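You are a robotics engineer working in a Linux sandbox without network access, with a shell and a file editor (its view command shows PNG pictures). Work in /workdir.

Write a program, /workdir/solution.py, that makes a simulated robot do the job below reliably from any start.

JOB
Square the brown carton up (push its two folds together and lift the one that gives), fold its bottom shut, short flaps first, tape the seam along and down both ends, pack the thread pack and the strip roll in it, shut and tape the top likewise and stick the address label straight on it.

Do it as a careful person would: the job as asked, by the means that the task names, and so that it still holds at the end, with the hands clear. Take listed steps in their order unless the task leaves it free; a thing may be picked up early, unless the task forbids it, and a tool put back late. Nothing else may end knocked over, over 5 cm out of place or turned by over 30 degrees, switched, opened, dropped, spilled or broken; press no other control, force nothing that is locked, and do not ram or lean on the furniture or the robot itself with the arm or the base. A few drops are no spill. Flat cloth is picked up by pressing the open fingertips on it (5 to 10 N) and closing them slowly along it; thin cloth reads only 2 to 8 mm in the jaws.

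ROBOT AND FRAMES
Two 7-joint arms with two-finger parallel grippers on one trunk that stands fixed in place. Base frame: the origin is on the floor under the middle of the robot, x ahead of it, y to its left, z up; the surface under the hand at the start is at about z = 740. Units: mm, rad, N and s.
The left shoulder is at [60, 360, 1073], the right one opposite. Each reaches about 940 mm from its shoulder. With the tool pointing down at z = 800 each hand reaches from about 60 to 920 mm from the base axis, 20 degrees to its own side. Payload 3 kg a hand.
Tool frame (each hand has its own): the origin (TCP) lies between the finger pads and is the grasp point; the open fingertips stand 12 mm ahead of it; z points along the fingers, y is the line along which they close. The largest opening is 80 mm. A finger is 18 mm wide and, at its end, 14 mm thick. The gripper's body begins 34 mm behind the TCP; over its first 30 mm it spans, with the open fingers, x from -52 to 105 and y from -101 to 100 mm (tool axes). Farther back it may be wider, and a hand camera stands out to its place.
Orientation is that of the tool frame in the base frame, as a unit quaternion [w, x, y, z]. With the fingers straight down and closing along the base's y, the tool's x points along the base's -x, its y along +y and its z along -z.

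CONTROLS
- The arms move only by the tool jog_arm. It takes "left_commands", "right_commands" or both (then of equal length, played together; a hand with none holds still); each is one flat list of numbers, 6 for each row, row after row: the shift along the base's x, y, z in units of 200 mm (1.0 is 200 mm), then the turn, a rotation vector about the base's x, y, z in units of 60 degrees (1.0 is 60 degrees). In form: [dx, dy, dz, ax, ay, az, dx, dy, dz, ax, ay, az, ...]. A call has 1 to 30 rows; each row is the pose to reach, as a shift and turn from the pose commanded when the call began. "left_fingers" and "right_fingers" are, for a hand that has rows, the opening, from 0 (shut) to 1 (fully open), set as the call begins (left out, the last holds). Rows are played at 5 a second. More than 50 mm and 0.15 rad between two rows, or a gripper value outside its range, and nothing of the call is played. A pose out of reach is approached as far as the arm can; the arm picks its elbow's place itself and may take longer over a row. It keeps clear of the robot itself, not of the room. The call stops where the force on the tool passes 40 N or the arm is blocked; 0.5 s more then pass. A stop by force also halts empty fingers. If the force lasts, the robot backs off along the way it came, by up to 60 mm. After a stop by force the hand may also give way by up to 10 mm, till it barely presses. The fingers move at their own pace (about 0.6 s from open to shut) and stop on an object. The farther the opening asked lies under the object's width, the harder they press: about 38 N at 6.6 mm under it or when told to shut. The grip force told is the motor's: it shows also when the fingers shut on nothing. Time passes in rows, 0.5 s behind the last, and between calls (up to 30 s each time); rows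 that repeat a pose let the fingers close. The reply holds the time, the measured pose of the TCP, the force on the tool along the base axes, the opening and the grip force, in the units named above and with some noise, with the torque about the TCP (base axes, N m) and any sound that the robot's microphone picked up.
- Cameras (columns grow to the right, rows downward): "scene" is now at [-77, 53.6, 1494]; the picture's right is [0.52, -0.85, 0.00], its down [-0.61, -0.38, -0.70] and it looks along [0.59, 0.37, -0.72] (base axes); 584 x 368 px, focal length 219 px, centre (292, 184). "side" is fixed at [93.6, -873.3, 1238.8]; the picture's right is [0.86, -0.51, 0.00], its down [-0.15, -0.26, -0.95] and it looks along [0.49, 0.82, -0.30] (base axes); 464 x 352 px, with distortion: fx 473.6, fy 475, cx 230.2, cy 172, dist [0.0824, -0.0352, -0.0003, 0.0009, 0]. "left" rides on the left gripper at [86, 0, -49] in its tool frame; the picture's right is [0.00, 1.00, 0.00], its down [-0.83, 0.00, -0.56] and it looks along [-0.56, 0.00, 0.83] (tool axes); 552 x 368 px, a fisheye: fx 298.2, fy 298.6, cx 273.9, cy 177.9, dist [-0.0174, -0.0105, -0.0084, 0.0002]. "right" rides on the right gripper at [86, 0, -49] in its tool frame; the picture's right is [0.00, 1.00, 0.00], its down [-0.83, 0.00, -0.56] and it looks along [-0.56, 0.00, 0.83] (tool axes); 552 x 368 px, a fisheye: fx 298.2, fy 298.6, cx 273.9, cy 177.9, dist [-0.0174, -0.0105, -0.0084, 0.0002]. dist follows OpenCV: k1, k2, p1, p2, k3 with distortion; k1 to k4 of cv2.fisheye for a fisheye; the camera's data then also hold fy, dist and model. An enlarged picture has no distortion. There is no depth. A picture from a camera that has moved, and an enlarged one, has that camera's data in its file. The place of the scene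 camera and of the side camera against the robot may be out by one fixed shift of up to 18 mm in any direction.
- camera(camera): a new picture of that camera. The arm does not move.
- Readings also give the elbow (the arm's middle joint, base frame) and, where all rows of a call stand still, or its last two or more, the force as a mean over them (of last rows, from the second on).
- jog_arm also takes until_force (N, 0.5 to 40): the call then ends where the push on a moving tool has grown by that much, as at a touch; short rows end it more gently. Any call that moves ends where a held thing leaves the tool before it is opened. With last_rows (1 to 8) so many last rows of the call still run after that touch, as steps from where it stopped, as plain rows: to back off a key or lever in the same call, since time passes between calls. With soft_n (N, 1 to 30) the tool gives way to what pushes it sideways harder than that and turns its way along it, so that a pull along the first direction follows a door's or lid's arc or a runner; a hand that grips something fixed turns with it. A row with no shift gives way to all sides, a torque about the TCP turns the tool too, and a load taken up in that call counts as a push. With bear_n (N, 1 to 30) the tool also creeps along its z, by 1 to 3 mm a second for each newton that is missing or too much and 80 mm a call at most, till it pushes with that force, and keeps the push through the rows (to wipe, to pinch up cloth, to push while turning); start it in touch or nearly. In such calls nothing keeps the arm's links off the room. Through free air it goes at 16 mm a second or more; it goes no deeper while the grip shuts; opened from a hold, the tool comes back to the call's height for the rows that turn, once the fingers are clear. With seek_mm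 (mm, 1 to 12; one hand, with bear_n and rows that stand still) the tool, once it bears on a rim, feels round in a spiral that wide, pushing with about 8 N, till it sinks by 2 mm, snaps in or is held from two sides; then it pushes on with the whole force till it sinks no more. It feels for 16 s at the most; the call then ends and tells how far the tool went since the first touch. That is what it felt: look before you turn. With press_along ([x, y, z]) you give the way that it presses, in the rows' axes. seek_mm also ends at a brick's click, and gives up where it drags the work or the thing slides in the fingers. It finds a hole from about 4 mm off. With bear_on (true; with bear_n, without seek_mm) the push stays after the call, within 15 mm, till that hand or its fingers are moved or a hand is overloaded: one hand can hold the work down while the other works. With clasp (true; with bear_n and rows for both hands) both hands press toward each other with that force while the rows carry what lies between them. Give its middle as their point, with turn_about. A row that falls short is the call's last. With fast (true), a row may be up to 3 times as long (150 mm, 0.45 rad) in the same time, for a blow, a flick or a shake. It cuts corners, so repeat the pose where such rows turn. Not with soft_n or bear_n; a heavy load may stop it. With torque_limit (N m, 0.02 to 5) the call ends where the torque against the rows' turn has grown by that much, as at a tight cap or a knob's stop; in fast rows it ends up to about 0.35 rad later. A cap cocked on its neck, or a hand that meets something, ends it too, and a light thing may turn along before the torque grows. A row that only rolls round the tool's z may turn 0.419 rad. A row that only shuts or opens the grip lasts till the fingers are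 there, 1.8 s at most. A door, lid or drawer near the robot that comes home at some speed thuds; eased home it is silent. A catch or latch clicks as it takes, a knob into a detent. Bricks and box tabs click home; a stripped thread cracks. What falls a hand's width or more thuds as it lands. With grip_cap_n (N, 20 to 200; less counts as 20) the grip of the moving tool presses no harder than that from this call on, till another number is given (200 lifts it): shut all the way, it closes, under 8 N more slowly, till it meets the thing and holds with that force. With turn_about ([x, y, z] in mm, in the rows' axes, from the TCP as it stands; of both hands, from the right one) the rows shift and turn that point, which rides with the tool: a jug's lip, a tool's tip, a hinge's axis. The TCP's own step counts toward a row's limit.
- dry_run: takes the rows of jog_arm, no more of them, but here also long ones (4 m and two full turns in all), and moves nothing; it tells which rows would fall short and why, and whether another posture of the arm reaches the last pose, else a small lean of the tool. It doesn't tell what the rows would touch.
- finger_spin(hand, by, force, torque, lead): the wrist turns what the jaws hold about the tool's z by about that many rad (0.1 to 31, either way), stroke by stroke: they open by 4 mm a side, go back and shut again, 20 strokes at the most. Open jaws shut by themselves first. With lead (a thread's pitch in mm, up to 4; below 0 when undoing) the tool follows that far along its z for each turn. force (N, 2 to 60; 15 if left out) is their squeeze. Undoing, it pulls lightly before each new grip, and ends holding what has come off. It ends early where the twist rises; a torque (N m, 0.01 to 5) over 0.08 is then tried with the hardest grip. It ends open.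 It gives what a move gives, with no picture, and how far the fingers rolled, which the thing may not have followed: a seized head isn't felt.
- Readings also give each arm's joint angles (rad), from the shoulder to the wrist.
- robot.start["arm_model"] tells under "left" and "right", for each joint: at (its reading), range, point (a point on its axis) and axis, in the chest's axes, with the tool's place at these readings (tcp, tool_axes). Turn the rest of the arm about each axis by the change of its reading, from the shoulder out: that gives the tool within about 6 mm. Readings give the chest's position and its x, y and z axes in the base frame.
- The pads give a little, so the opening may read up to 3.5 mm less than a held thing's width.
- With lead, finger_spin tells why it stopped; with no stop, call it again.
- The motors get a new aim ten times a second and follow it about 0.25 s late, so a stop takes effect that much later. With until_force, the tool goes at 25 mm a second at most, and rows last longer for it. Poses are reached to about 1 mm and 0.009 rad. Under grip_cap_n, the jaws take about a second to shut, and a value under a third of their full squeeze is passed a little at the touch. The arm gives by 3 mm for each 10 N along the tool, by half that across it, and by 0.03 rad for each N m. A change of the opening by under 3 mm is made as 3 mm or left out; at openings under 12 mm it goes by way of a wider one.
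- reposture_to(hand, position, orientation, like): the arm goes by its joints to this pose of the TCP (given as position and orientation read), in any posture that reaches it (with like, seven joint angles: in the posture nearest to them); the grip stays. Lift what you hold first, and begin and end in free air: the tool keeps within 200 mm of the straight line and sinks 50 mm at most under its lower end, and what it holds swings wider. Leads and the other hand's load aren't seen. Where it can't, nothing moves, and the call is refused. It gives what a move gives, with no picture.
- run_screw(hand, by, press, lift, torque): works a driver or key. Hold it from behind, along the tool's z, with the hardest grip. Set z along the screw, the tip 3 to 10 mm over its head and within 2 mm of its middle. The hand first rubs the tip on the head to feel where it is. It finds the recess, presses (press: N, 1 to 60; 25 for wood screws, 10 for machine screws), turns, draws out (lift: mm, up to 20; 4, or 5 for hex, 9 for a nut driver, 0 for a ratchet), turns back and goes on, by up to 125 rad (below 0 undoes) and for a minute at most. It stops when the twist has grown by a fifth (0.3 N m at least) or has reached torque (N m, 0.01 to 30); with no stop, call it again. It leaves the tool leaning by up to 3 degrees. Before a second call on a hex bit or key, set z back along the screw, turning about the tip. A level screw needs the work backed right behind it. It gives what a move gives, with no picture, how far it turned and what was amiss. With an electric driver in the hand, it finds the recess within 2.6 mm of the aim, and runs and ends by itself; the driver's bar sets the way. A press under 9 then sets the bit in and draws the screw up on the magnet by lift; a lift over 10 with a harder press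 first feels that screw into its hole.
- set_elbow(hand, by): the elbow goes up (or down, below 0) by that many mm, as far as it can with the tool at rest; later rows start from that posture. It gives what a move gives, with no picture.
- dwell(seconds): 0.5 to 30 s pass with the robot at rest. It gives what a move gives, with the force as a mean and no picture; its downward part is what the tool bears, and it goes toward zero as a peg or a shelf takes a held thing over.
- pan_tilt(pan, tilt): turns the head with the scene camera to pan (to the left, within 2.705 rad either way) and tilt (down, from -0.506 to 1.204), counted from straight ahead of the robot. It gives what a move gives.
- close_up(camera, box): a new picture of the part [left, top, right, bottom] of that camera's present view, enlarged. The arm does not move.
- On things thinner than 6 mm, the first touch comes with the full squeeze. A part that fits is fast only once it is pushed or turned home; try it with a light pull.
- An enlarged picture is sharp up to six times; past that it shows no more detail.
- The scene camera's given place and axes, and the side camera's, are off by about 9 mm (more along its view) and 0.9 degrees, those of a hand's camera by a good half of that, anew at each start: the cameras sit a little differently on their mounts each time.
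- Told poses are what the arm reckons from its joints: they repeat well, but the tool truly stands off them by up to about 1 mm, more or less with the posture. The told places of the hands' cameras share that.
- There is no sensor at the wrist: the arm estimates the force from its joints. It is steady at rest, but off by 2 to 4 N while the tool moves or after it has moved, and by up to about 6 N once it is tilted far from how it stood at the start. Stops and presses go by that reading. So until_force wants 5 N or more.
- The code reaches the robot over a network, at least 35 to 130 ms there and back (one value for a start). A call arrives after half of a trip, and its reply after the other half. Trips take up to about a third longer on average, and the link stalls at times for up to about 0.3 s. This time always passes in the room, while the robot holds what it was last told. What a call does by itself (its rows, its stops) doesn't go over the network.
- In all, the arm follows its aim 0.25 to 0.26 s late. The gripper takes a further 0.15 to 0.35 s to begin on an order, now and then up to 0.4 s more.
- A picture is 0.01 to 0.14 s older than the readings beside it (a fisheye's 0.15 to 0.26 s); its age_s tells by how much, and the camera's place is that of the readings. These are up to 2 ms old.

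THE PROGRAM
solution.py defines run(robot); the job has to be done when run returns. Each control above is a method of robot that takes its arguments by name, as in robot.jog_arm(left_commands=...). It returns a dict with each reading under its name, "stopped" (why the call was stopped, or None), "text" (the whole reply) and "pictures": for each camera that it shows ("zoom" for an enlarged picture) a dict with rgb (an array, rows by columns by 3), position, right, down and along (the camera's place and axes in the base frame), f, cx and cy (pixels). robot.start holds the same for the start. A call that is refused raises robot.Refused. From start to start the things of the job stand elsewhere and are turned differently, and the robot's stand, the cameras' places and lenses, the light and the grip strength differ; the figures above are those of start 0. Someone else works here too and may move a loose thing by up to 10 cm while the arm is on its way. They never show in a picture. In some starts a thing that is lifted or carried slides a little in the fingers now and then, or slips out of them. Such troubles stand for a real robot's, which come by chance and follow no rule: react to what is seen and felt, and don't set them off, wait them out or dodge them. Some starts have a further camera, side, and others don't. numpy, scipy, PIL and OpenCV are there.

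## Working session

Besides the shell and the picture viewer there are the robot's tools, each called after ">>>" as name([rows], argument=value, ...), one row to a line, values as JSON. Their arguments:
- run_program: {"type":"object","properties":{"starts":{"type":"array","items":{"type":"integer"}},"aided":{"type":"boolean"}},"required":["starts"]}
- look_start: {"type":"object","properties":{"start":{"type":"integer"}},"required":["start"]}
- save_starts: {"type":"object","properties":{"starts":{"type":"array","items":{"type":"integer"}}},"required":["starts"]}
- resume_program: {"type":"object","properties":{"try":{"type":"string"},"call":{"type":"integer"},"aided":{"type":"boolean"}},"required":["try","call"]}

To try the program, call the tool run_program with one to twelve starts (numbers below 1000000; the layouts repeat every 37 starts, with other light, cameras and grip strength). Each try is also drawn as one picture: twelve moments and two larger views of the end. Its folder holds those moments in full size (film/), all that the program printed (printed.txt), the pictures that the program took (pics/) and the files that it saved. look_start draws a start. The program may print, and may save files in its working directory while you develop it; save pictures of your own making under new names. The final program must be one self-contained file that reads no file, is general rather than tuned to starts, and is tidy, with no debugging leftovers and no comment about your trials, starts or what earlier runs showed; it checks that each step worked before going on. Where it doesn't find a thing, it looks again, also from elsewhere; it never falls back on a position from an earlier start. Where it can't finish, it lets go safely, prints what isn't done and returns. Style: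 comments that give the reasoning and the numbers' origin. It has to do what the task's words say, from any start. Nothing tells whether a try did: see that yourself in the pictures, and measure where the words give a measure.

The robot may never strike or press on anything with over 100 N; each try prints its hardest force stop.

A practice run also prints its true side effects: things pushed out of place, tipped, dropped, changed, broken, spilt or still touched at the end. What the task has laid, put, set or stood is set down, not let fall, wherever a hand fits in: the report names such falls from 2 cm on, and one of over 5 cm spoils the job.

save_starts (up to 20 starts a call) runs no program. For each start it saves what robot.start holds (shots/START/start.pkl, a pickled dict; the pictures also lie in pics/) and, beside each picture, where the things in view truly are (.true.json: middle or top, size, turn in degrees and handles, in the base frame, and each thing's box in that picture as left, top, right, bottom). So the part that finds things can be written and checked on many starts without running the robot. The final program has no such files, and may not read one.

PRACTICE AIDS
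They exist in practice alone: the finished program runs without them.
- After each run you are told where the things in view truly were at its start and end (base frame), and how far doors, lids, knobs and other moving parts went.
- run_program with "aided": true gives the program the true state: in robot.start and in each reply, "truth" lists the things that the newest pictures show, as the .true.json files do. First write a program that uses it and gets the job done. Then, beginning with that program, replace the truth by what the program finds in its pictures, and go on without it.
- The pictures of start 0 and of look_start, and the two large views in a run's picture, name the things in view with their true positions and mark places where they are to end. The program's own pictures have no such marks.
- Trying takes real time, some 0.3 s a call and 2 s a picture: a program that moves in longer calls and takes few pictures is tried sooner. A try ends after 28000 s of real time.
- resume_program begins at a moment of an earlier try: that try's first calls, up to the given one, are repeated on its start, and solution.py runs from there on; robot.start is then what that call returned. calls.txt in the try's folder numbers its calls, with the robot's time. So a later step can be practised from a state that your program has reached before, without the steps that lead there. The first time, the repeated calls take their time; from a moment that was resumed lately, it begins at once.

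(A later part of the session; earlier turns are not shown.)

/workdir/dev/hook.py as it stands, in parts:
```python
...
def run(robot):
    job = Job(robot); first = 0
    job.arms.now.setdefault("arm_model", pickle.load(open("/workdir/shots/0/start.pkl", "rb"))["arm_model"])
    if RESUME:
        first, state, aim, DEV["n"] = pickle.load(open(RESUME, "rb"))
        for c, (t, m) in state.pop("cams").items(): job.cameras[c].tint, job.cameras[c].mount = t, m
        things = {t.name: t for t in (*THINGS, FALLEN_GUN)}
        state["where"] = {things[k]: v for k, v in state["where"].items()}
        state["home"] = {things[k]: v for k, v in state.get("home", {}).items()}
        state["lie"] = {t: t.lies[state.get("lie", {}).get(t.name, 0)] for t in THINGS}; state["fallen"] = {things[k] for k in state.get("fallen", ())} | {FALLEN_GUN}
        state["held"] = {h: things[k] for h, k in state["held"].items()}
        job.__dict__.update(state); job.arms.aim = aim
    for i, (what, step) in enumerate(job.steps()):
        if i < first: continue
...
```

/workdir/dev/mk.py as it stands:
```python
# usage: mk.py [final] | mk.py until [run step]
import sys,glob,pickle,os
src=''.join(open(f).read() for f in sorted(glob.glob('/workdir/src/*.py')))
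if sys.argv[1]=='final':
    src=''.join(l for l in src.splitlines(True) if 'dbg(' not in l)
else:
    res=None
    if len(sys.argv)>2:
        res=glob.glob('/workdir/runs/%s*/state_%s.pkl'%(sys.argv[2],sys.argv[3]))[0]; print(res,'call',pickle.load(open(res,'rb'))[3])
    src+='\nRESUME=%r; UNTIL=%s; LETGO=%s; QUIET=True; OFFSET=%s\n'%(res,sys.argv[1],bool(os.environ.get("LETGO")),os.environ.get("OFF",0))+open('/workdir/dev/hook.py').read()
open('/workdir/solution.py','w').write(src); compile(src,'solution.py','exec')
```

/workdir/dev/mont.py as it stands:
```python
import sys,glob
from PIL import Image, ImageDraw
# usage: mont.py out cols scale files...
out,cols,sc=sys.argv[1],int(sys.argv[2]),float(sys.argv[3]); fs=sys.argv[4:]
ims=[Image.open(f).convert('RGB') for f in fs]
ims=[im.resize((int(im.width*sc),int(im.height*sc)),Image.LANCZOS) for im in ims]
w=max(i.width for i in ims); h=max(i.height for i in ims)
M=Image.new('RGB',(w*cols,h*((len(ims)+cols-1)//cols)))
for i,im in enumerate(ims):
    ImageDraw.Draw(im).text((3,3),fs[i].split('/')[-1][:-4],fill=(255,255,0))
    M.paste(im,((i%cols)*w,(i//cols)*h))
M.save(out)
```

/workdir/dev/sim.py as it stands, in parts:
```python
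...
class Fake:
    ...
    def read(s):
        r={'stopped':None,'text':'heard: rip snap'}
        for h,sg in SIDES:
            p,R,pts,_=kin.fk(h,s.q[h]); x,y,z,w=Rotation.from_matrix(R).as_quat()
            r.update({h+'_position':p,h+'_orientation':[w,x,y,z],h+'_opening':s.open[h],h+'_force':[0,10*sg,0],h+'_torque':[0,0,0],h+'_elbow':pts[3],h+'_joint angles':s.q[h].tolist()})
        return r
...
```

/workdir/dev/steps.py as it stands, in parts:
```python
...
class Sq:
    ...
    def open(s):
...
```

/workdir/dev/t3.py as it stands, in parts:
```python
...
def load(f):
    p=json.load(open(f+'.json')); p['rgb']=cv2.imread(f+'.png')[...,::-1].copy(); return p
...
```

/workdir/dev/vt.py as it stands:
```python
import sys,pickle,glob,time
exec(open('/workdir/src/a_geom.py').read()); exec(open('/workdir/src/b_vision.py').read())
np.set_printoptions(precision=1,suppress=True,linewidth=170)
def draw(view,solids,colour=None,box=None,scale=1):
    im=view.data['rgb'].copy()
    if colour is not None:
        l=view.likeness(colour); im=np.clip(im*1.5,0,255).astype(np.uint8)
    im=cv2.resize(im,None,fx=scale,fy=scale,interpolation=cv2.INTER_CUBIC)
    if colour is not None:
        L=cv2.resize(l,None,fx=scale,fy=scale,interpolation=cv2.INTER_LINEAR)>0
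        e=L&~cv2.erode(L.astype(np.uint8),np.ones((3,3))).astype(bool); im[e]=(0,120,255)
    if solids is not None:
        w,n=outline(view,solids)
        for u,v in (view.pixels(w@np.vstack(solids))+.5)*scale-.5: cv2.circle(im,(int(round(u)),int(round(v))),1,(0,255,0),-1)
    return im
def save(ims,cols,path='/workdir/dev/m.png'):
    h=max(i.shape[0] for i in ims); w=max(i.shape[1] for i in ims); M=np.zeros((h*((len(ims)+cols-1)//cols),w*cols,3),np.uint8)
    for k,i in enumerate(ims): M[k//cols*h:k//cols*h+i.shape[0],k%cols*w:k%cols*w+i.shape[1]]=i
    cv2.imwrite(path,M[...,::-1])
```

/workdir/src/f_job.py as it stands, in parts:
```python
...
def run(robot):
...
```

View /workdir/runs/102_start1020/film.png

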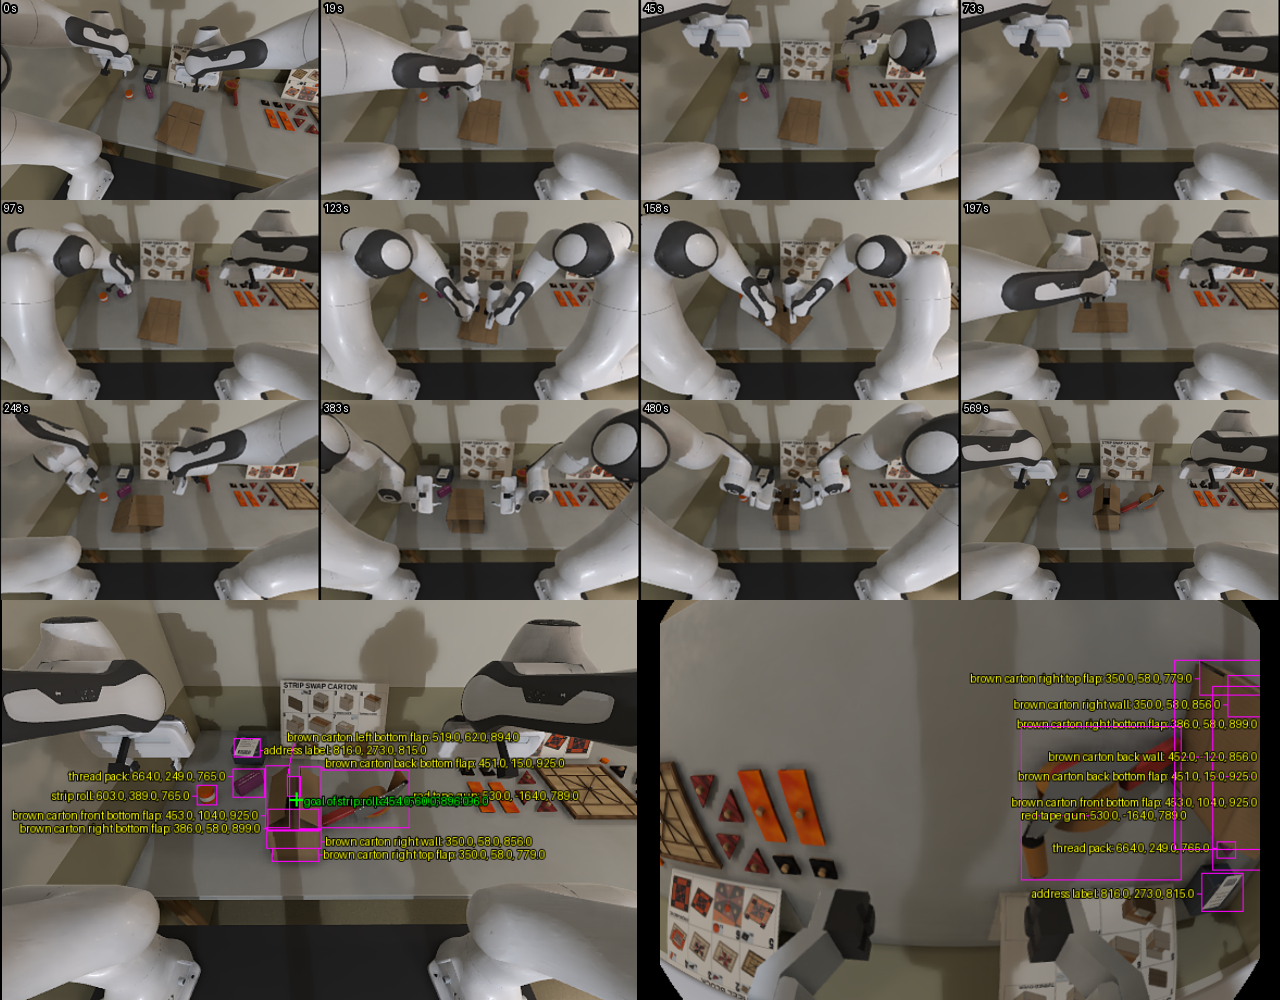

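```bash
cd /workdir && for s in 1017 1003 1004 1007 1023; do echo "== $s"; python3 - <<E
import re
L=[l.split() for l in open('runs/102_start$s/calls.txt') if l[0].isdigit()]
ab={'jog_arm':'j','dwell':'d','camera':'C','reposture_to':'R','pan_tilt':'P','set_elbow':'E'}
print(' '.join('%s%s'%(ab[l[3]],(':'+l[0]) if l[3]=='camera' else '') for l in L[-135:]))
E
done; ls runs/102_start1003/film; python3 dev/mont.py /tmp/m.png 2 1 $(for s in 1003 1004 1007 1023; do ls runs/102_start$s/film/* | tail -1; done)
```

```text
== 1017
d C:258 d C:260 R R R j d C:266 R j d C:270 j j j j R d C:277 j j j j j j j j j R R j d C:291 R j d C:295 j j j j R d C:302 j j j j j j j j j R R j d C:316 R j d C:320 j j j j j R d C:328 j j j j j j j j j R R j d C:342 R j d C:346 j j j j R d C:353 R j j d C:358 j j j j j j j j d C:368 j j j j j j j j j j j R j j j j j j j j j R R
== 1003
C:240 d C:242 R R j j j j j R R j d C:254 d C:256 R R R j d C:262 R j d C:266 j j j j j j j R j d C:277 R j d C:281 R j d C:285 R j d C:289 j j j j R d C:296 R j j d C:301 j j j j R R R j R R j d C:314 d C:316 R R R j d C:322 R j d C:326 R j d C:330 P R R d C:335 j d C:338 d C:340 R j d C:344 P R R d C:349 j d C:352 d C:354 R j d C:358 P R R d C:363 j d C:366 d C:368 j j R j j R
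== 1004
j d C:409 j R R j d C:415 d C:417 R R R j d C:423 R j d C:427 j j j j R j j j j j R j d C:441 j R R j d C:447 d C:449 j j j j j j j R j j j j j R j j j j j j R R j d C:474 d C:476 R R R j d C:482 R j d C:486 j j j j j R j R j d C:497 R j d C:501 R j d C:505 R j d C:509 j j j j j j R j d C:519 R j d C:523 R j d C:527 R j d C:531 j j j j j j j R j j
== 1007
j R R j d C:382 d C:384 R R R j d C:390 R j d C:394 j j j j R j j j j j R j d C:408 j R R j d C:414 d C:416 R R R j d C:422 R j d C:426 j j j j R j j j j j R j d C:440 j R R j d C:446 d C:448 j j j j j j j R j j j j j R j j j j j j R R j d C:473 d C:475 R R R j d C:481 R j d C:485 j j j j j R d C:493 R j j j j j R j j j j j j j j j R R
== 1023
d C:497 d C:499 R R R j d C:505 R j d C:509 j j j j j R j R j d C:520 R j d C:524 R j d C:528 R j d C:532 j R j d C:537 R j d C:541 R j d C:545 j R j d C:550 R j d C:554 R j d C:558 j R j d C:563 R j d C:567 R j d C:571 j R j d C:576 R j d C:580 R j d C:584 j R j d C:589 R j d C:593 R j d C:597 j R j d C:602 R j d C:606 R j d C:610 j R j d C:615 R j d C:619 R j d C:623 j j R j j j R
00_0s.png
01_16s.png
02_54s.png
03_76s.png
04_100s.png
05_140s.png
06_177s.png
07_283s.png
08_383s.png
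09_472s.png
10_617s.png
11_662s.png
```

View /tmp/m.png

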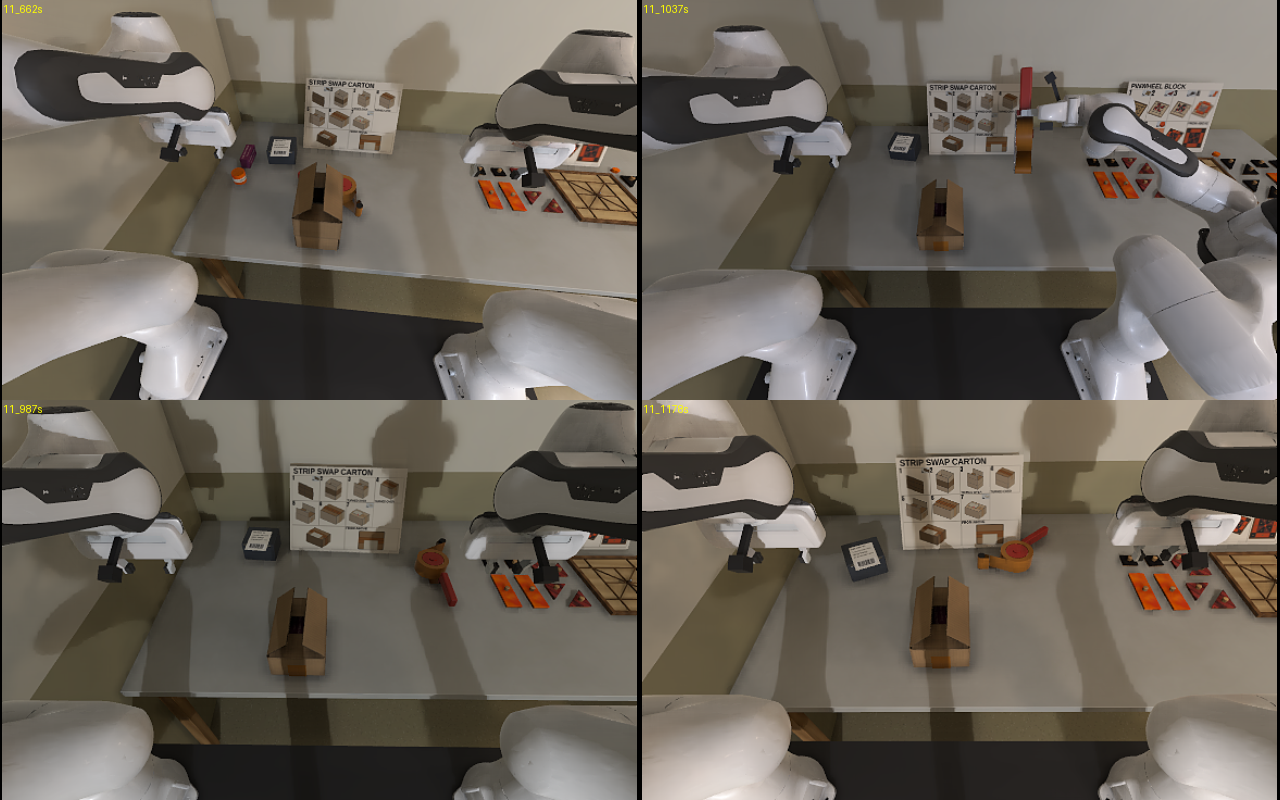

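```bash
cd /workdir && ls runs/102_start1023/pics | grep png | tail -42 | tr '\n' ' '; echo; ls runs/102_start1004/pics | grep png | tail -14 | tr '\n' ' '; echo;  ls runs/102_start1003/pics | grep png | tail -24 | tr '\n' ' '; echo; ls runs/102_start1007/pics | grep png | tail -6 | tr '\n' ' '; grep -E "^(5[01][0-9]) " runs/102_start1023/calls.txt | tr '\n' ';'; echo; grep -E "^(48[5-9]|49[0-7]|53.|54.) " runs/102_start1004/calls.txt | tr '\n' ';'
```

```text
445_right.png 458_left.png 460_right.png 466_left.png 470_left.png 485_left.png 491_left.png 493_right.png 499_left.png 503_left.png 518_left.png 524_left.png 526_right.png 553_left.png 555_right.png 561_right.png 565_right.png 577_right.png 581_right.png 585_right.png 589_right.png 594_right.png 598_right.png 602_right.png 607_right.png 611_right.png 615_right.png 621_right.png 625_right.png 629_right.png 634_right.png 638_right.png 642_right.png 647_right.png 651_right.png 655_right.png 660_right.png 665_right.png 669_right.png 674_right.png 678_right.png 682_right.png 
498_left.png 500_right.png 527_left.png 529_right.png 535_right.png 539_right.png 551_right.png 555_right.png 559_right.png 563_right.png 573_right.png 577_right.png 582_right.png 586_right.png 
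303_right.png 307_right.png 319_right.png 323_right.png 327_right.png 331_right.png 339_right.png 344_right.png 358_left.png 360_right.png 366_right.png 370_right.png 375_right.png 380_scene.png 383_left.png 385_right.png 389_right.png 394_scene.png 397_left.png 399_right.png 403_right.png 408_scene.png 411_left.png 413_right.png 
500_right.png 527_left.png 529_right.png 535_right.png 539_right.png 547_right.png 500 993.2 s reposture_to;501 995.4 s reposture_to;502 997.9 s reposture_to;503 999.5 s jog_arm;504 1000.7 s dwell;505 1000.8 s camera;506 1002.3 s reposture_to;507 1003.7 s jog_arm;508 1004.9 s dwell;509 1005.0 s camera;510 1007.9 s jog_arm;511 1009.9 s jog_arm;512 1013.8 s jog_arm;513 1017.6 s jog_arm;514 1021.2 s jog_arm;515 1023.2 s reposture_to;516 1024.8 s jog_arm;517 1027.8 s reposture_to;518 1030.1 s jog_arm;519 1031.2 s dwell;
485 920.6 s dwell;486 920.6 s camera;487 923.5 s jog_arm;488 925.5 s jog_arm;489 929.2 s jog_arm;490 933.8 s jog_arm;491 938.4 s jog_arm;492 940.2 s reposture_to;493 941.7 s jog_arm;494 944.6 s reposture_to;495 946.8 s jog_arm;496 947.8 s dwell;497 947.9 s camera;530 1011.4 s dwell;531 1011.4 s camera;532 1014.2 s jog_arm;533 1016.2 s jog_arm;534 1023.8 s jog_arm;535 1026.5 s jog_arm;536 1028.1 s jog_arm;537 1029.6 s jog_arm;538 1031.6 s jog_arm;539 1032.5 s reposture_to;540 1035.5 s jog_arm;541 1037.1 s jog_arm;
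```

```bash
cd /workdir && R=runs/102_start1023/pics; Q=runs/102_start1004/pics; python3 dev/mont.py /tmp/m.png 4 0.6 $R/565_right.png $R/577_right.png $R/581_right.png $R/589_right.png $Q/539_right.png $Q/551_right.png $Q/555_right.png $Q/563_right.png $Q/573_right.png $Q/577_right.png $Q/582_right.png $Q/586_right.png; python3 - <<'E'
import json,numpy as np
for r,ns in (('1023',(565,577,581,585,589)),('1004',(539,551,555,559,563,573,577,582,586)),('1003',(303,307,319,323,327,331,339,344,366,370,375))):
    for n in ns:
        d=json.load(open(f'runs/102_start{r}/pics/{n}_right.json')); print(r,n,np.round(d['position']),np.round(d['along'],2))
E
```

```text
1023 565 [ 649. -316.  875.] [ 0.55 -0.1  -0.83]
1023 577 [ 495. -231. 1063.] [ 0.56  0.   -0.83]
1023 581 [ 532. -186. 1064.] [ 0.56  0.   -0.83]
1023 585 [ 531. -186. 1069.] [ 0.56  0.   -0.83]
1023 589 [ 596. -202.  874.] [ 0.56  0.   -0.83]
1004 539 [ 550. -489.  874.] [ 0.46  0.33 -0.83]
1004 551 [ 486. -246. 1063.] [ 0.56 -0.   -0.83]
1004 555 [ 469. -133. 1064.] [ 0.56  0.   -0.83]
1004 559 [ 469. -133. 1068.] [ 0.56  0.   -0.83]
1004 563 [ 690. -120.  874.] [-0.55 -0.09 -0.83]
1004 573 [ 461. -134. 1064.] [ 0.56 -0.   -0.83]
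1004 577 [ 511.  -40. 1064.] [ 0.56 -0.   -0.83]
1004 582 [ 511.  -43. 1068.] [ 0.56 -0.   -0.83]
1004 586 [724.  -8. 874.] [-0.51 -0.23 -0.83]
1003 303 [ 528. -420. 1068.] [ 0.56  0.   -0.83]
1003 307 [ 609. -467.  874.] [ 0.45  0.33 -0.83]
1003 319 [ 355. -309. 1063.] [ 0.56  0.   -0.83]
1003 323 [ 252. -258. 1063.] [ 0.56  0.   -0.83]
1003 327 [ 250. -261. 1068.] [ 0.56  0.   -0.83]
1003 331 [ 342. -200.  874.] [ 0.37 -0.43 -0.83]
1003 339 [ 693. -239. 1198.] [-0.23  0.83 -0.51]
1003 344 [ 692. -239. 1199.] [-0.23  0.83 -0.51]
1003 366 [ 516.  -69. 1063.] [ 0.56  0.   -0.83]
1003 370 [ 5.400e+02 -1.000e+00  1.063e+03] [ 0.56  0.   -0.83]
1003 375 [ 468.   63. 1063.] [ 0.56  0.   -0.83]
```

View /tmp/m.png

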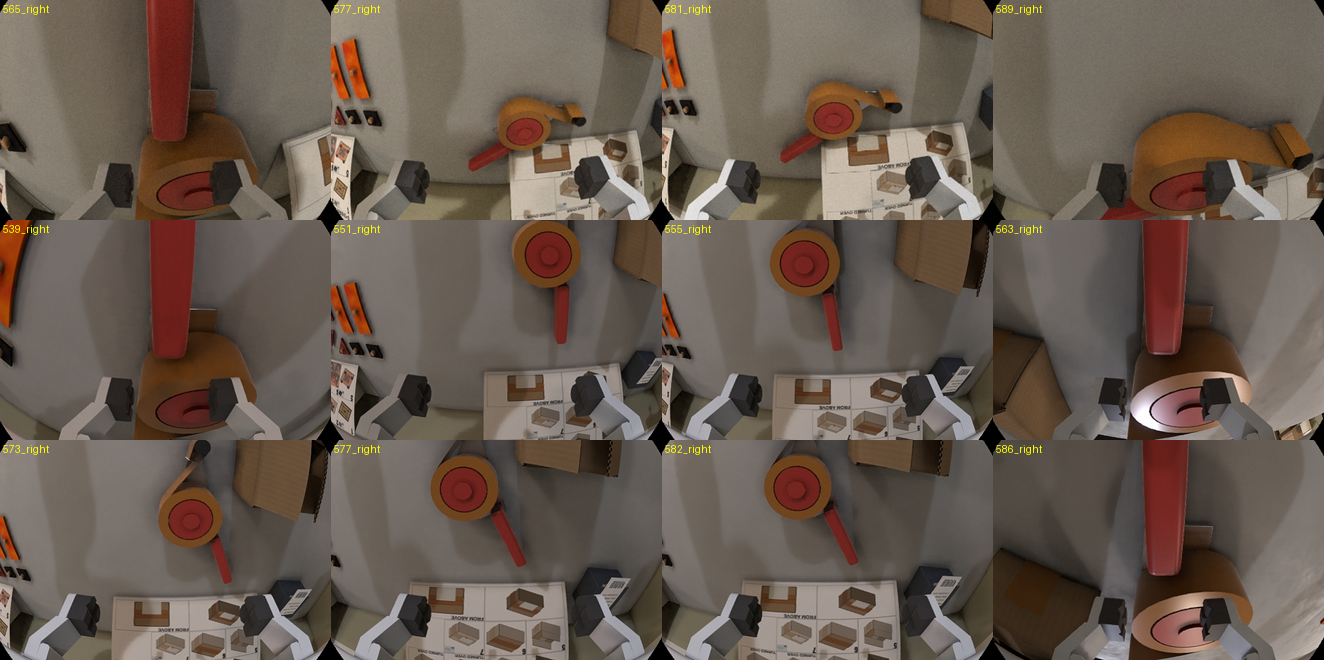

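```bash
cd /workdir && R=runs/102_start1017/pics; Q=runs/102_start1007/pics; S=runs/102_start1003/pics; ls $R | grep png | tail -17 | tr '\n' ' '; python3 dev/mont.py /tmp/m.png 4 0.6 $(ls $R/*right.png | tail -16 | sed -n '2p;3p;6p;9p;12p;13p;14p') $Q/529_right.png $Q/547_right.png $S/366_right.png $S/370_right.png $S/375_right.png; grep -E "^(49[0-9]|50.|51.) " runs/102_start1007/calls.txt | tr '\n' ';'; cat dev/off.py
```

```text
286_right.png 300_left.png 302_right.png 308_right.png 312_right.png 320_right.png 335_right.png 339_right.png 347_right.png 362_right.png 366_right.png 375_right.png 390_right.png 394_right.png 401_right.png 406_right.png 417_right.png 490 943.8 s jog_arm;491 945.8 s reposture_to;492 946.9 s dwell;493 946.9 s camera;494 949.1 s reposture_to;495 950.5 s jog_arm;496 953.7 s jog_arm;497 955.2 s jog_arm;498 957.2 s jog_arm;499 958.4 s jog_arm;500 960.3 s reposture_to;501 961.0 s jog_arm;502 965.3 s jog_arm;503 970.6 s jog_arm;504 976.8 s jog_arm;505 977.5 s jog_arm;506 978.9 s jog_arm;507 980.8 s jog_arm;508 981.8 s jog_arm;509 983.3 s jog_arm;510 985.9 s reposture_to;511 986.7 s reposture_to;import glob,json,os
exec(open('/workdir/dev/vt.py').read())
for f in('c_things','d_arms','e_plan'): exec(open(f'/workdir/src/{f}.py').read())
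def loadpic(f):
    p=json.load(open(f+'.json')); p['rgb']=cv2.imread(f+'.png')[...,::-1].copy(); return p
class Run:
    def __init__(s,r):
        s.dir=(glob.glob(f'/workdir/runs/{r}') or glob.glob(f'/workdir/runs/{r}*'))[0]; s.L=[json.loads(l) for l in open(s.dir+'/log.jsonl')]
        pics=sorted(f[:-4] for f in glob.glob(s.dir+'/pics/*.png') if not os.path.basename(f).startswith('000'))
        cams=[l for l in s.L if l['name']=='camera']; s.pic={l['n']:(f,l['args']['camera']) for l,f in zip(cams,pics[-len(cams):])}
        s.cam={c:Camera() for c in('scene','left','right')}
        st=sorted(glob.glob(s.dir+'/state_*.pkl') or glob.glob('/workdir/runs/07[79]_'+s.dir.split('_')[-1]+'/state_*.pkl'),key=lambda f:int(f.split('_')[-1][:-4]))[-1]
        for c,(t,m) in pickle.load(open(st,'rb'))[1]['cams'].items(): s.cam[c].tint,s.cam[c].mount=t,m
    def now(s,n):
        d={}
        for l in s.L:
            if l['n']<=n: d.update(l['r'])
        return d
    def truth(s,n): return {t['name']:t for t in s.now(n)['truth']}
    def view(s,n):
        f,c=s.pic[n]; return View(loadpic(f),s.cam[c],s.now(n).get(c+'_opening') if c!='scene' else None)
```

View /tmp/m.png

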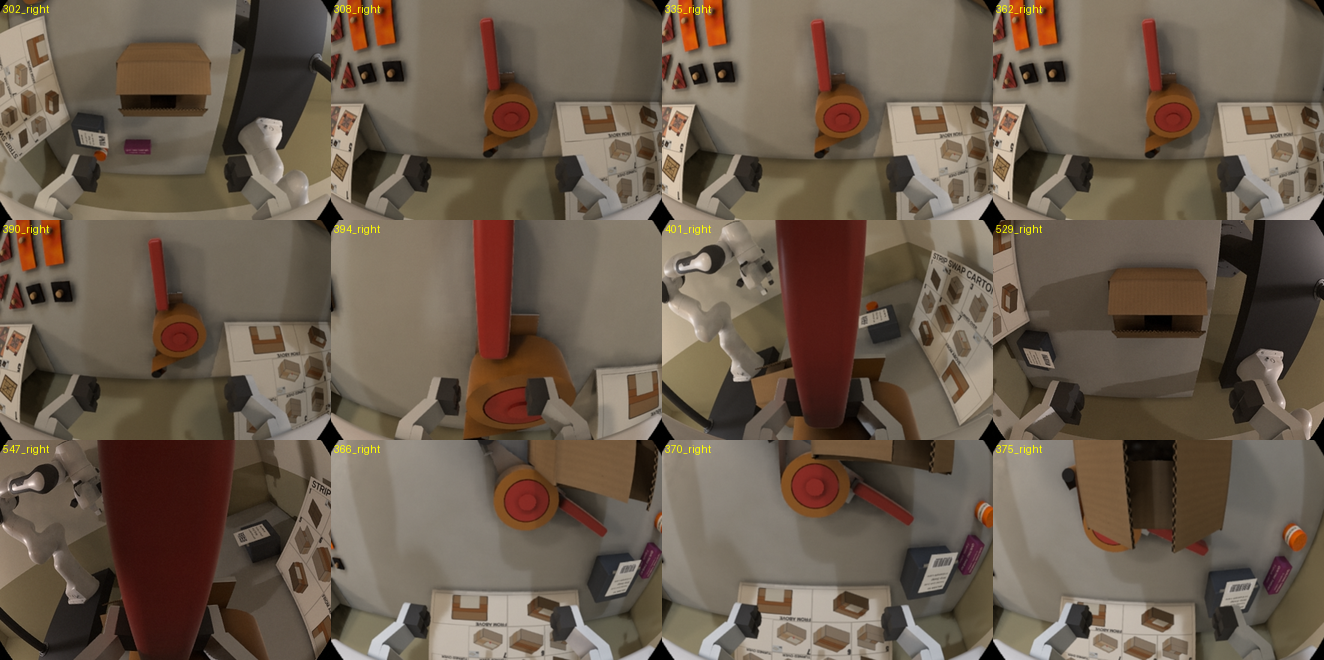

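```bash
cd /workdir && python3 - <<'E'
import json,glob,numpy as np,subprocess
fs=[]
for r in (999,1001,1017,1007,1010,1031):
    k=[f for f in sorted(glob.glob(f'runs/102_start{r}/pics/*_right.json')) if json.load(open(f))['along'][1]>0.8 and json.load(open(f))['position'][2]>1100 and abs(json.load(open(f))['along'][0]+0.23)<0.05 and abs(json.load(open(f))['along'][2]+0.51)<0.05]
    print(r,[f.split('/')[-1][:3] for f in k]); fs+=[f[:-5]+'.png' for f in (k if r==1017 else k[-3::2] if r!=1007 else k[::2])]
subprocess.run(['python3','dev/mont.py','/tmp/m.png','5','0.48',*fs])
E
```

```text
999 ['271', '277', '526', '531']
1001 ['301', '306', '522', '527']
1017 ['320', '347', '375', '401', '406']
1007 ['325', '330', '547']
1010 ['304', '310', '526', '531']
1031 ['307', '313', '528', '533']
```

View /tmp/m.png

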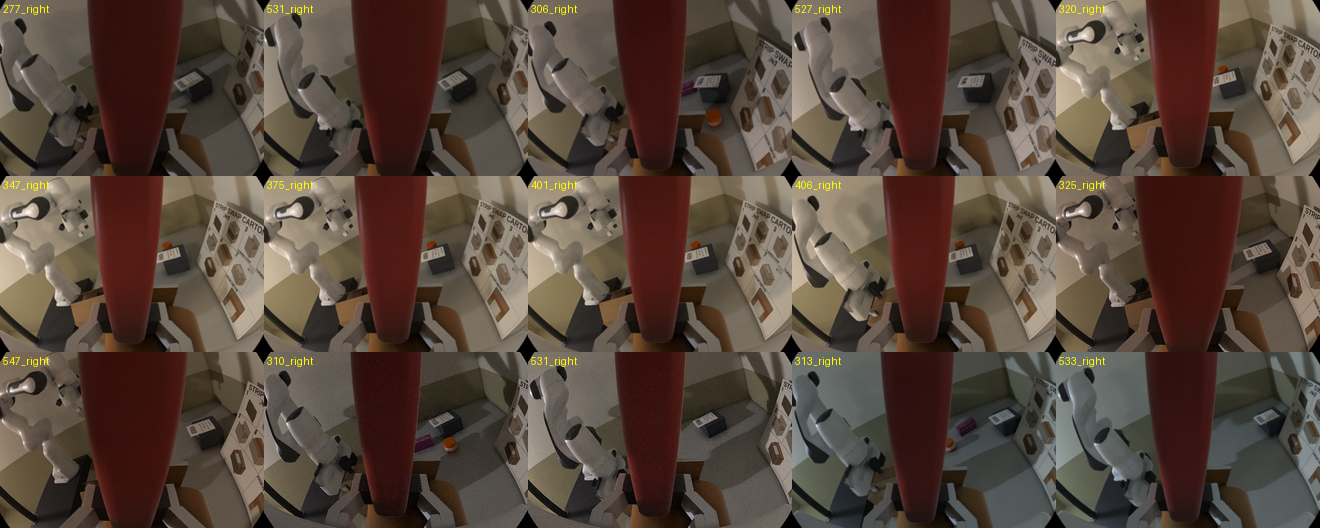

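```bash
cd /workdir && python3 - <<'E'
s=open('dev/hook.py').read()
s=s.replace('''    job.arms.now.setdefault("arm_model", pickle.load(open("/workdir/shots/0/start.pkl", "rb"))["arm_model"])
    if RESUME:
''','''    if RESUME:
        job.arms.now.setdefault("arm_model", pickle.load(open("/workdir/shots/0/start.pkl", "rb"))["arm_model"])
''')
open('dev/hook.py','w').write(s)
E
python3 dev/mk.py 11; cat dev/p.sh
```

```text
cd /workdir; for R in $(ls -d runs/* | grep "$(ls runs | tail -1 | cut -c1-4)"); do echo "== $R"; grep -v "^ *$\|^  *\^\|^  *~" $R/printed.txt | grep -E "${1:-.}" | cut -c1-${2:-230}; done
```

>>> run_program(starts=[1017,1007], aided=true)

```text
start 1017: the program ran to its end; ended at 1261 s after 636 calls; force stops 0; side effects: none; picture: runs/103_start1017/film.png
truly, at the start (base frame, mm): brown carton middle [674.0, 71.0, 742.0], turned -91.0 degrees; thread pack middle [402.0, 239.0, 765.0], turned -134.0 degrees; brown carton inside top [635.0, 72.0, 813.0], turned -91.0 degrees; strip roll middle [729.0, 448.0, 765.0], turned -15.0 degrees; address label middle [711.0, 310.0, 815.0], turned -98.0 degrees; brown carton back wall middle [671.0, -69.0, 751.0], turned to 178.0 degrees (shut 90.0, open 0.0); brown carton back top flap middle [752.0, -71.0, 751.0], turned to 0.0 degrees (shut 90.0, open 0.0); brown carton right wall middle [670.0, -99.0, 744.0], turned to 2.0 degrees (shut 90.0, open 0.0); brown carton right top flap middle [748.0, -101.0, 744.0], turned to -0.0 degrees (shut 90.0, open 0.0); brown carton back bottom flap middle [590.0, -67.0, 751.0], turned to 0.0 degrees (shut 90.0, open 0.0); brown carton right bottom flap middle [593.0, -97.0, 744.0], turned to -0.0 degrees (shut 90.0, open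 0.0); brown carton front top flap middle [756.0, 69.0, 742.0], turned to 0.0 degrees (shut 90.0, open 0.0); brown carton left wall middle [675.0, 101.0, 748.0], turned to 2.0 degrees (shut 90.0, open 0.0); brown carton left top flap middle [753.0, 99.0, 748.0], turned to 0.0 degrees (shut 90.0, open 0.0); brown carton front bottom flap middle [593.0, 73.0, 742.0], turned to 0.0 degrees (shut 90.0, open 0.0); brown carton left bottom flap middle [598.0, 103.0, 748.0], turned to 0.0 degrees (shut 90.0, open 0.0)
truly, at the end (base frame, mm): brown carton middle [450.0, 131.0, 787.0], turned 0.0 degrees; thread pack middle [491.0, 72.0, 772.0], turned 179.0 degrees; brown carton inside top [450.0, 59.0, 748.0], turned 0.0 degrees; strip roll middle [407.0, 48.0, 773.0], turned 179.0 degrees; address label middle [711.0, 310.0, 815.0], turned -98.0 degrees; brown carton front top flap middle [450.0, 95.0, 833.0], turned to 90.3 degrees (shut 90.0, open 0.0); brown carton back top flap middle [451.0, 23.0, 833.0], turned to 90.3 degrees (shut 90.0, open 0.0); brown carton back wall middle [451.0, -13.0, 787.0], turned to 90.6 degrees (shut 90.0, open 0.0); brown carton left top flap middle [384.0, 59.0, 829.0], turned to 90.0 degrees (shut 90.0, open 0.0); brown carton right top flap middle [517.0, 59.0, 829.0], turned to 90.0 degrees (shut 90.0, open 0.0); brown carton left wall middle [349.0, 59.0, 787.0], turned to 89.4 degrees (shut 90.0, open 0.0); brown carton right wall middle [552.0, 59.0, 787.0], turned to 89.4 degrees (shut 90.0, open 0.0); brown carton front bottom flap middle [450.0, 95.0, 742.0], turned to 90.1 degrees (shut 90.0, open 0.0); brown carton back bottom flap middle [451.0, 23.0, 742.0], turned to 90.1 degrees (shut 90.0, open 0.0); brown carton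 left bottom flap middle [384.0, 59.0, 745.0], turned to 89.7 degrees (shut 90.0, open 0.0); brown carton right bottom flap middle [517.0, 59.0, 745.0], turned to 89.7 degrees (shut 90.0, open 0.0)
truly, parts that move: brown carton back wall turns from 90 (shut) to 0 (open) degrees: 178 at the start, 45.2 to 178 on the way, 90.6 at the end; brown carton back top flap turns from 90 (shut) to 0 (open) degrees: 0 at the start, -97.9 to 90.3 on the way, 90.3 at the end; brown carton right wall turns from 90 (shut) to 0 (open) degrees: 2 at the start, 2 to 134.8 on the way, 89.4 at the end; brown carton right top flap turns from 90 (shut) to 0 (open) degrees: -0 at the start, -0 to 111.9 on the way, 90 at the end; brown carton back bottom flap turns from 90 (shut) to 0 (open) degrees: 0 at the start, -0.1 to 90.5 on the way, 90.1 at the end; brown carton right bottom flap turns from 90 (shut) to 0 (open) degrees: -0 at the start, -0 to 162.7 on the way, 89.7 at the end; brown carton front top flap turns from 90 (shut) to 0 (open) degrees: 0 at the start, -98.5 to 90.3 on the way, 90.3 at the end; brown carton left wall turns from 90 (shut) to 0 (open) degrees: 2 at the start, 2 to 134.8 on the way, 89.4 at the end
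                                                                                                                                                                                                                                                                                                                                                                                                                                                                                                                                                                                                                                                                                                                                                                                                                                                                                                                                                                                                                                                                                                                                                                                                                                                                                                                                                                                                                                                                                                                                                                                                                                                                                                                                                                                                                                                                                                                                                                                                                                                                                                                                                                                                                                                                                                                                                                                                                                                                                                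                                                                                   END @ 636 ey 360

start 1007: the program ran to its end; ended at 1044 s after 538 calls; force stops 0; side effects: none; picture: runs/103_start1007/film.png
truly, at the start (base frame, mm): brown carton middle [690.0, -12.0, 742.0], turned -82.0 degrees; thread pack middle [696.0, 313.0, 765.0], turned -117.0 degrees; brown carton inside top [650.0, -17.0, 813.0], turned -82.0 degrees; strip roll middle [648.0, 175.0, 765.0], turned -115.0 degrees; address label middle [846.0, 242.0, 815.0], turned -95.0 degrees; brown carton back bottom flap middle [629.0, -162.0, 751.0], turned to 0.0 degrees (shut 90.0, open 0.0); brown carton right bottom flap middle [637.0, -191.0, 744.0], turned to -0.0 degrees (shut 90.0, open 0.0); brown carton back wall middle [710.0, -150.0, 751.0], turned to 178.0 degrees (shut 90.0, open 0.0); brown carton right wall middle [714.0, -180.0, 744.0], turned to 2.0 degrees (shut 90.0, open 0.0); brown carton front bottom flap middle [609.0, -23.0, 742.0], turned to 0.0 degrees (shut 90.0, open 0.0); brown carton left bottom flap middle [609.0, 7.0, 748.0], turned to 0.0 degrees (shut 90.0, open 0.0); brown carton back top flap middle [790.0, -138.0, 751.0], turned to 0.0 degrees (shut 90.0, open 0.0); red tape gun middle [732.0, -389.0, 769.0], turned 0.0 degrees; brown carton left wall middle [685.0, 18.0, 748.0], turned to 2.0 degrees (shut 90.0, open 0.0); brown carton front top flap middle [770.0, 0.0, 742.0], turned to 0.0 degrees (shut 90.0, open 0.0); brown carton left top flap middle [762.0, 29.0, 748.0], turned to 0.0 degrees (shut 90.0, open 0.0)
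truly, at the end (base frame, mm): brown carton middle [443.0, 136.0, 787.0], turned 0.0 degrees; thread pack middle [485.0, 75.0, 772.0], turned 180.0 degrees; brown carton inside top [443.0, 64.0, 748.0], turned 0.0 degrees; strip roll middle [403.0, 53.0, 773.0], turned 50.0 degrees; address label middle [846.0, 242.0, 815.0], turned -95.0 degrees; brown carton front top flap middle [443.0, 100.0, 833.0], turned to 90.3 degrees (shut 90.0, open 0.0); brown carton back top flap middle [445.0, 28.0, 833.0], turned to 90.3 degrees (shut 90.0, open 0.0); brown carton back wall middle [445.0, -8.0, 787.0], turned to 90.7 degrees (shut 90.0, open 0.0); brown carton left top flap middle [378.0, 64.0, 829.0], turned to 90.0 degrees (shut 90.0, open 0.0); brown carton right top flap middle [510.0, 64.0, 829.0], turned to 90.0 degrees (shut 90.0, open 0.0); brown carton left wall middle [342.0, 64.0, 787.0], turned to 89.3 degrees (shut 90.0, open 0.0); brown carton right wall middle [546.0, 64.0, 787.0], turned to 89.3 degrees (shut 90.0, open 0.0); brown carton front bottom flap middle [443.0, 100.0, 742.0], turned to 90.1 degrees (shut 90.0, open 0.0); brown carton back bottom flap middle [445.0, 28.0, 742.0], turned to 90.1 degrees (shut 90.0, open 0.0); brown carton left bottom flap middle [378.0, 64.0, 745.0], turned to 89.8 degrees (shut 90.0, open 0.0); brown carton right bottom flap middle [510.0, 64.0, 745.0], turned to 89.8 degrees (shut 90.0, open 0.0)
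truly, parts that move: brown carton back bottom flap turns from 90 (shut) to 0 (open) degrees: 0 at the start, -0.1 to 90.7 on the way, 90.1 at the end; brown carton right bottom flap turns from 90 (shut) to 0 (open) degrees: -0 at the start, -0 to 163.4 on the way, 89.8 at the end; brown carton back wall turns from 90 (shut) to 0 (open) degrees: 178 at the start, 45.3 to 178 on the way, 90.7 at the end; brown carton right wall turns from 90 (shut) to 0 (open) degrees: 2 at the start, 2 to 134.7 on the way, 89.3 at the end; brown carton front bottom flap turns from 90 (shut) to 0 (open) degrees: 0 at the start, 0 to 90.6 on the way, 90.1 at the end; brown carton left bottom flap turns from 90 (shut) to 0 (open) degrees: 0 at the start, 0 to 167.8 on the way, 89.8 at the end; brown carton back top flap turns from 90 (shut) to 0 (open) degrees: 0 at the start, -98.1 to 90.4 on the way, 90.3 at the end; brown carton left wall turns from 90 (shut) to 0 (open) degrees: 2 at the start, 2 to 134.7 on the way, 89.3 at the end
                                                                                                                                                                                                                                                                                                                                                                                                                                                                                                                                                                                                                                                                                                                                                                                                                                                                                                                                                                                                                                                                                                                                                                                                                                                                                                                                                                                                                     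                                                                                                                                                                                                                                                                                                                                                                                                                                                                                                                                                                                                                                                                                                                                                                                                                                                                                                                                                                                                                                                                                                                                                              END @ 538 ey 360
```

```bash
cd /workdir && grep -hE "STEP (5|11)|seat|FAILED|SLIP|hold|calibrate|stopped" runs/103_start1017/printed.txt runs/103_start1007/printed.txt | cut -c1-190
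```

```text
  #35 calibrate [673.4   0.2  -1.6   1.   -3.9   9.7   0.3   0.1   0.    1.    1.6  -4.1  -0.3   0.3   0.1] share 0.76 || C [674.0, 71.0, 742.0] y-91.0 t0 
  #132 calibrate [455.7 106.6   0.5   1.   -4.6   8.9   0.2   0.1   0.1   0.7   1.7  -4.4  -0.3   0.3   0.1] share 0.78 || C [454.0, 177.0, 742.0] y-89.0 t0 fbf:0 ftf:0 lbf:0 ltf:0 lw:2
STEP 5 tape the bottom @ 244 t=454 ey 374
  #261 seat [-16.6  17.3   1.2  -1.2] 0.70 || C [452.0, 130.0, 856.0] y180.0 t90 bbf:49 bw:90 fbf:49 ftf:0 lbf:94 ltf:0 lw:89 rbf:91 rtf:0 rw:89
  #287 seat [-0.7  2.7  0.1 -0.8] 0.85 || C [452.0, 130.0, 856.0] y180.0 t90 bbf:49 bw:90 fbf:49 ftf:0 lbf:94 ltf:0 lw:89 rbf:91 rtf:0 rw:89
  #290 hold [-0.7  2.6 18.6] || C [452.0, 130.0, 856.0] y180.0 t90
  #292 seat [-0.4  3.   0.1 -0.7] 0.85 || C [452.0, 130.0, 856.0] y180.0 t90 bbf:90 btf:0 bw:90 fbf:90 ftf:0 lbf:94 lw:89 rbf:92 rtf:0 rw:89
  #312 hold [-4.1  1.9 16. ] || C [452.0, 130.0, 856.0] y180.0 t90
STEP 11 tape the top @ 479 t=941 ey 376
  #497 seat [-5.8 -0.2  1.3 -1.5] 0.74 || C [449.0, 131.0, 787.0] y0.0 t90 btf:49 bw:90 fbf:90 ftf:47 lbf:89 ltf:86 lw:89 rtf:87 rw:89
  #522 seat [-6.2 -0.8  1.8 -1.5] 0.79 || C [449.0, 131.0, 787.0] y0.0 t90 btf:49 bw:90 fbf:90 ftf:47 lbf:89 ltf:86 lw:89 rtf:87 rw:89
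  #526 jog_arm stopped in row 22 (right hand): the held thing left the tool; the commanded pose is now the measured one
  #527 SLIP right [ 718.1 -287.6  825.6] [-0.3 -0.  -1. ] after 31.4 s
  #575 seat [-0.2  3.3  0.6 -0.4] 0.84 || C [449.0, 131.0, 787.0] y0.0 t90 btf:49 bw:90 fbf:90 ftf:47 lbf:89 ltf:86 lw:89 rtf:87 rw:89
  #578 hold [ 1.8  4.3 17.4] || C [449.0, 131.0, 787.0] y0.0 t90
  #580 seat [-0.1  2.9  0.1 -0.6] 0.84 || C [449.0, 131.0, 787.0] y0.0 t90 bbf:90 btf:90 bw:90 fbf:90 ftf:90 lbf:89 ltf:90 lw:89 rbf:89 rtf:90
  #600 hold [-2.3  2.6 13.1] || C [449.0, 131.0, 787.0] y0.0 t90
  #35 calibrate [701.5 -82.2   7.8   5.1  -3.6  -0.3   0.1   0.4   0.    0.3   2.9  13.4  -0.1   0.7   0.4] share 0.80 || bbf:0 rbf:0
  #136 calibrate [455.3 106.6   0.6   5.9  -5.3  -1.1  -0.1   0.4  -0.1   0.4   3.2  12.6  -0.1   0.6   0.4] share 0.76 || C [452.0, 177.0, 742.0] y-89.0 t0 fbf:0 ftf:0 lbf:0 ltf:0 lw:2
STEP 5 tape the bottom @ 248 t=456 ey 373
  #266 seat [-1.4 -0.4  1.1  0.4] 1.00 || C [452.0, 131.0, 856.0] y180.0 t90 bbf:49 bw:90 fbf:49 ftf:0 lbf:94 ltf:0 lw:89 rbf:91 rw:89
  #269 hold [-1.9 -0.3 19.9] || C [452.0, 130.0, 856.0] y180.0 t90
  #271 seat [-1.4 -0.1  0.7  0.4] 1.00 || C [452.0, 130.0, 856.0] y180.0 t90 bbf:90 btf:1 bw:90 fbf:90 ftf:0 lbf:94 ltf:0 lw:89 rbf:92 rw:89
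  #291 hold [-4.  -0.4 16.1] || C [452.0, 131.0, 856.0] y180.0 t90
STEP 11 tape the top @ 459 t=887 ey 378
  #477 seat [-0.7 -0.8  0.6  0.6] 1.00 || C [442.0, 136.0, 787.0] y0.0 t90 btf:49 bw:90 fbf:90 ftf:47 lbf:89 ltf:87 lw:89 rtf:87 rw:89
  #480 hold [-1.6 -1.1 20.5] || C [442.0, 136.0, 787.0] y0.0 t90
  #482 seat [-1.  -1.1  0.6  0.6] 1.00 || C [442.0, 136.0, 787.0] y0.0 t90 bbf:90 btf:90 bw:90 fbf:90 ftf:90 lbf:89 ltf:90 lw:89 rbf:89 rtf:90
  #502 hold [-4.7  0.8 16.3] || C [442.0, 136.0, 787.0] y0.0 t90
```

```bash
cd /workdir && cat dev/lg.py | head -20; python3 dev/lg.py 103_start1017 488 497 | cut -c1-260; grep -E "#(4[89].|5[0-7].) " runs/103_start1017/printed.txt | grep -v "roll (" | cut -c1-170
```

```text
import sys,json,glob
L=[json.loads(l) for l in open(glob.glob(f'/workdir/runs/{sys.argv[1]}*')[0]+'/log.jsonl')]
for l in L:
    r=l['r']
    if int(sys.argv[2])<=l['n']<=int(sys.argv[3]) and l['name'] not in('camera','dwell'):
        print(l['n'],l['name'][:3],*[ '%s %s F%s o%s'%(h[0].upper(),r[h+'_position'],r[h+'_force'],r[h+'_opening']) for h in('left','right') if h+'_commands' in l['args'] or l['args'].get('hand')==h],(r['stopped'] or '')[:60])
490 jog R [781.5, -287.7, 770.1] F[-2.2, -1.4, 1.1] o40.0 
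491 jog R [781.5, -287.7, 770.2] F[-3.6, -0.7, 2.3] o22.0 
492 jog R [673.0, -285.3, 897.5] F[-2.7, -0.5, -2.9] o22.0 
493 jog R [514.1, -268.5, 896.8] F[-0.5, 0.6, -2.2] o22.0 
494 jog R [500.1, -379.7, 969.9] F[-1.0, 0.3, -3.3] o22.0 
495 rep R [656.8, -189.6, 1120.2] F[-1.7, -1.0, -2.7] o22.0 
  #485 spot tape gun [ 775.3 -288.3    6.2] lie0 tilt0 share 0.97 err [-0.4 -0.2  0.2]
  #489 spot tape gun [ 774.  -288.4    6.1] lie0 tilt0 share 0.96 err [-1.7 -0.3  0.1]
  #497 seat [-5.8 -0.2  1.3 -1.5] 0.74 || C [449.0, 131.0, 787.0] y0.0 t90 btf:49 bw:90 fbf:90 ftf:47 lbf:89 ltf:86 lw:89 rtf:87 rw:89
  #511 spot tape gun [ 770.5 -287.6    6.1] lie0 tilt0 share 0.98 err [-1.2 -0.5  0.1]
  #515 spot tape gun [ 768.9 -288.     6. ] lie0 tilt0 share 0.96 err [-2.8 -0.9 -0. ]
  #522 seat [-6.2 -0.8  1.8 -1.5] 0.79 || C [449.0, 131.0, 787.0] y0.0 t90 btf:49 bw:90 fbf:90 ftf:47 lbf:89 ltf:86 lw:89 rtf:87 rw:89
  #526 jog_arm stopped in row 22 (right hand): the held thing left the tool; the commanded pose is now the measured one
  #527 SLIP right [ 718.1 -287.6  825.6] [-0.3 -0.  -1. ] after 31.4 s
  #532 spot fallen tape gun [ 673.1 -299.6    0. ] lie0 tilt0 share 0.79 err [0.1 0.4 0. ]
  #536 spot fallen tape gun [ 673.1 -299.6    0. ] lie0 tilt0 share 0.79 err [0.1 0.4 0. ]
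  #540 spot tape gun [ 672.6 -301.1   -0.3] lie0 tilt0 share 0.96 err [-0.4 -1.1 -0.3]
  #544 spot tape gun [ 670.9 -301.2   -0.4] lie0 tilt0 share 0.96 err [-2.1 -1.2 -0.4]
  #559 spot fallen tape gun [ 772.6 -288.1    5. ] lie0 tilt0 share 0.96 err [ 0.9  0.1 -1. ]
  #563 spot tape gun [ 771.2 -288.5    6.2] lie0 tilt0 share 0.96 err [-0.5 -0.3  0.2]
  #567 spot tape gun [ 769.6 -288.6    6.2] lie0 tilt0 share 0.96 err [-2.1 -0.5  0.2]
  #575 seat [-0.2  3.3  0.6 -0.4] 0.84 || C [449.0, 131.0, 787.0] y0.0 t90 btf:49 bw:90 fbf:90 ftf:47 lbf:89 ltf:86 lw:89 rtf:87 rw:89
  #578 hold [ 1.8  4.3 17.4] || C [449.0, 131.0, 787.0] y0.0 t90
```

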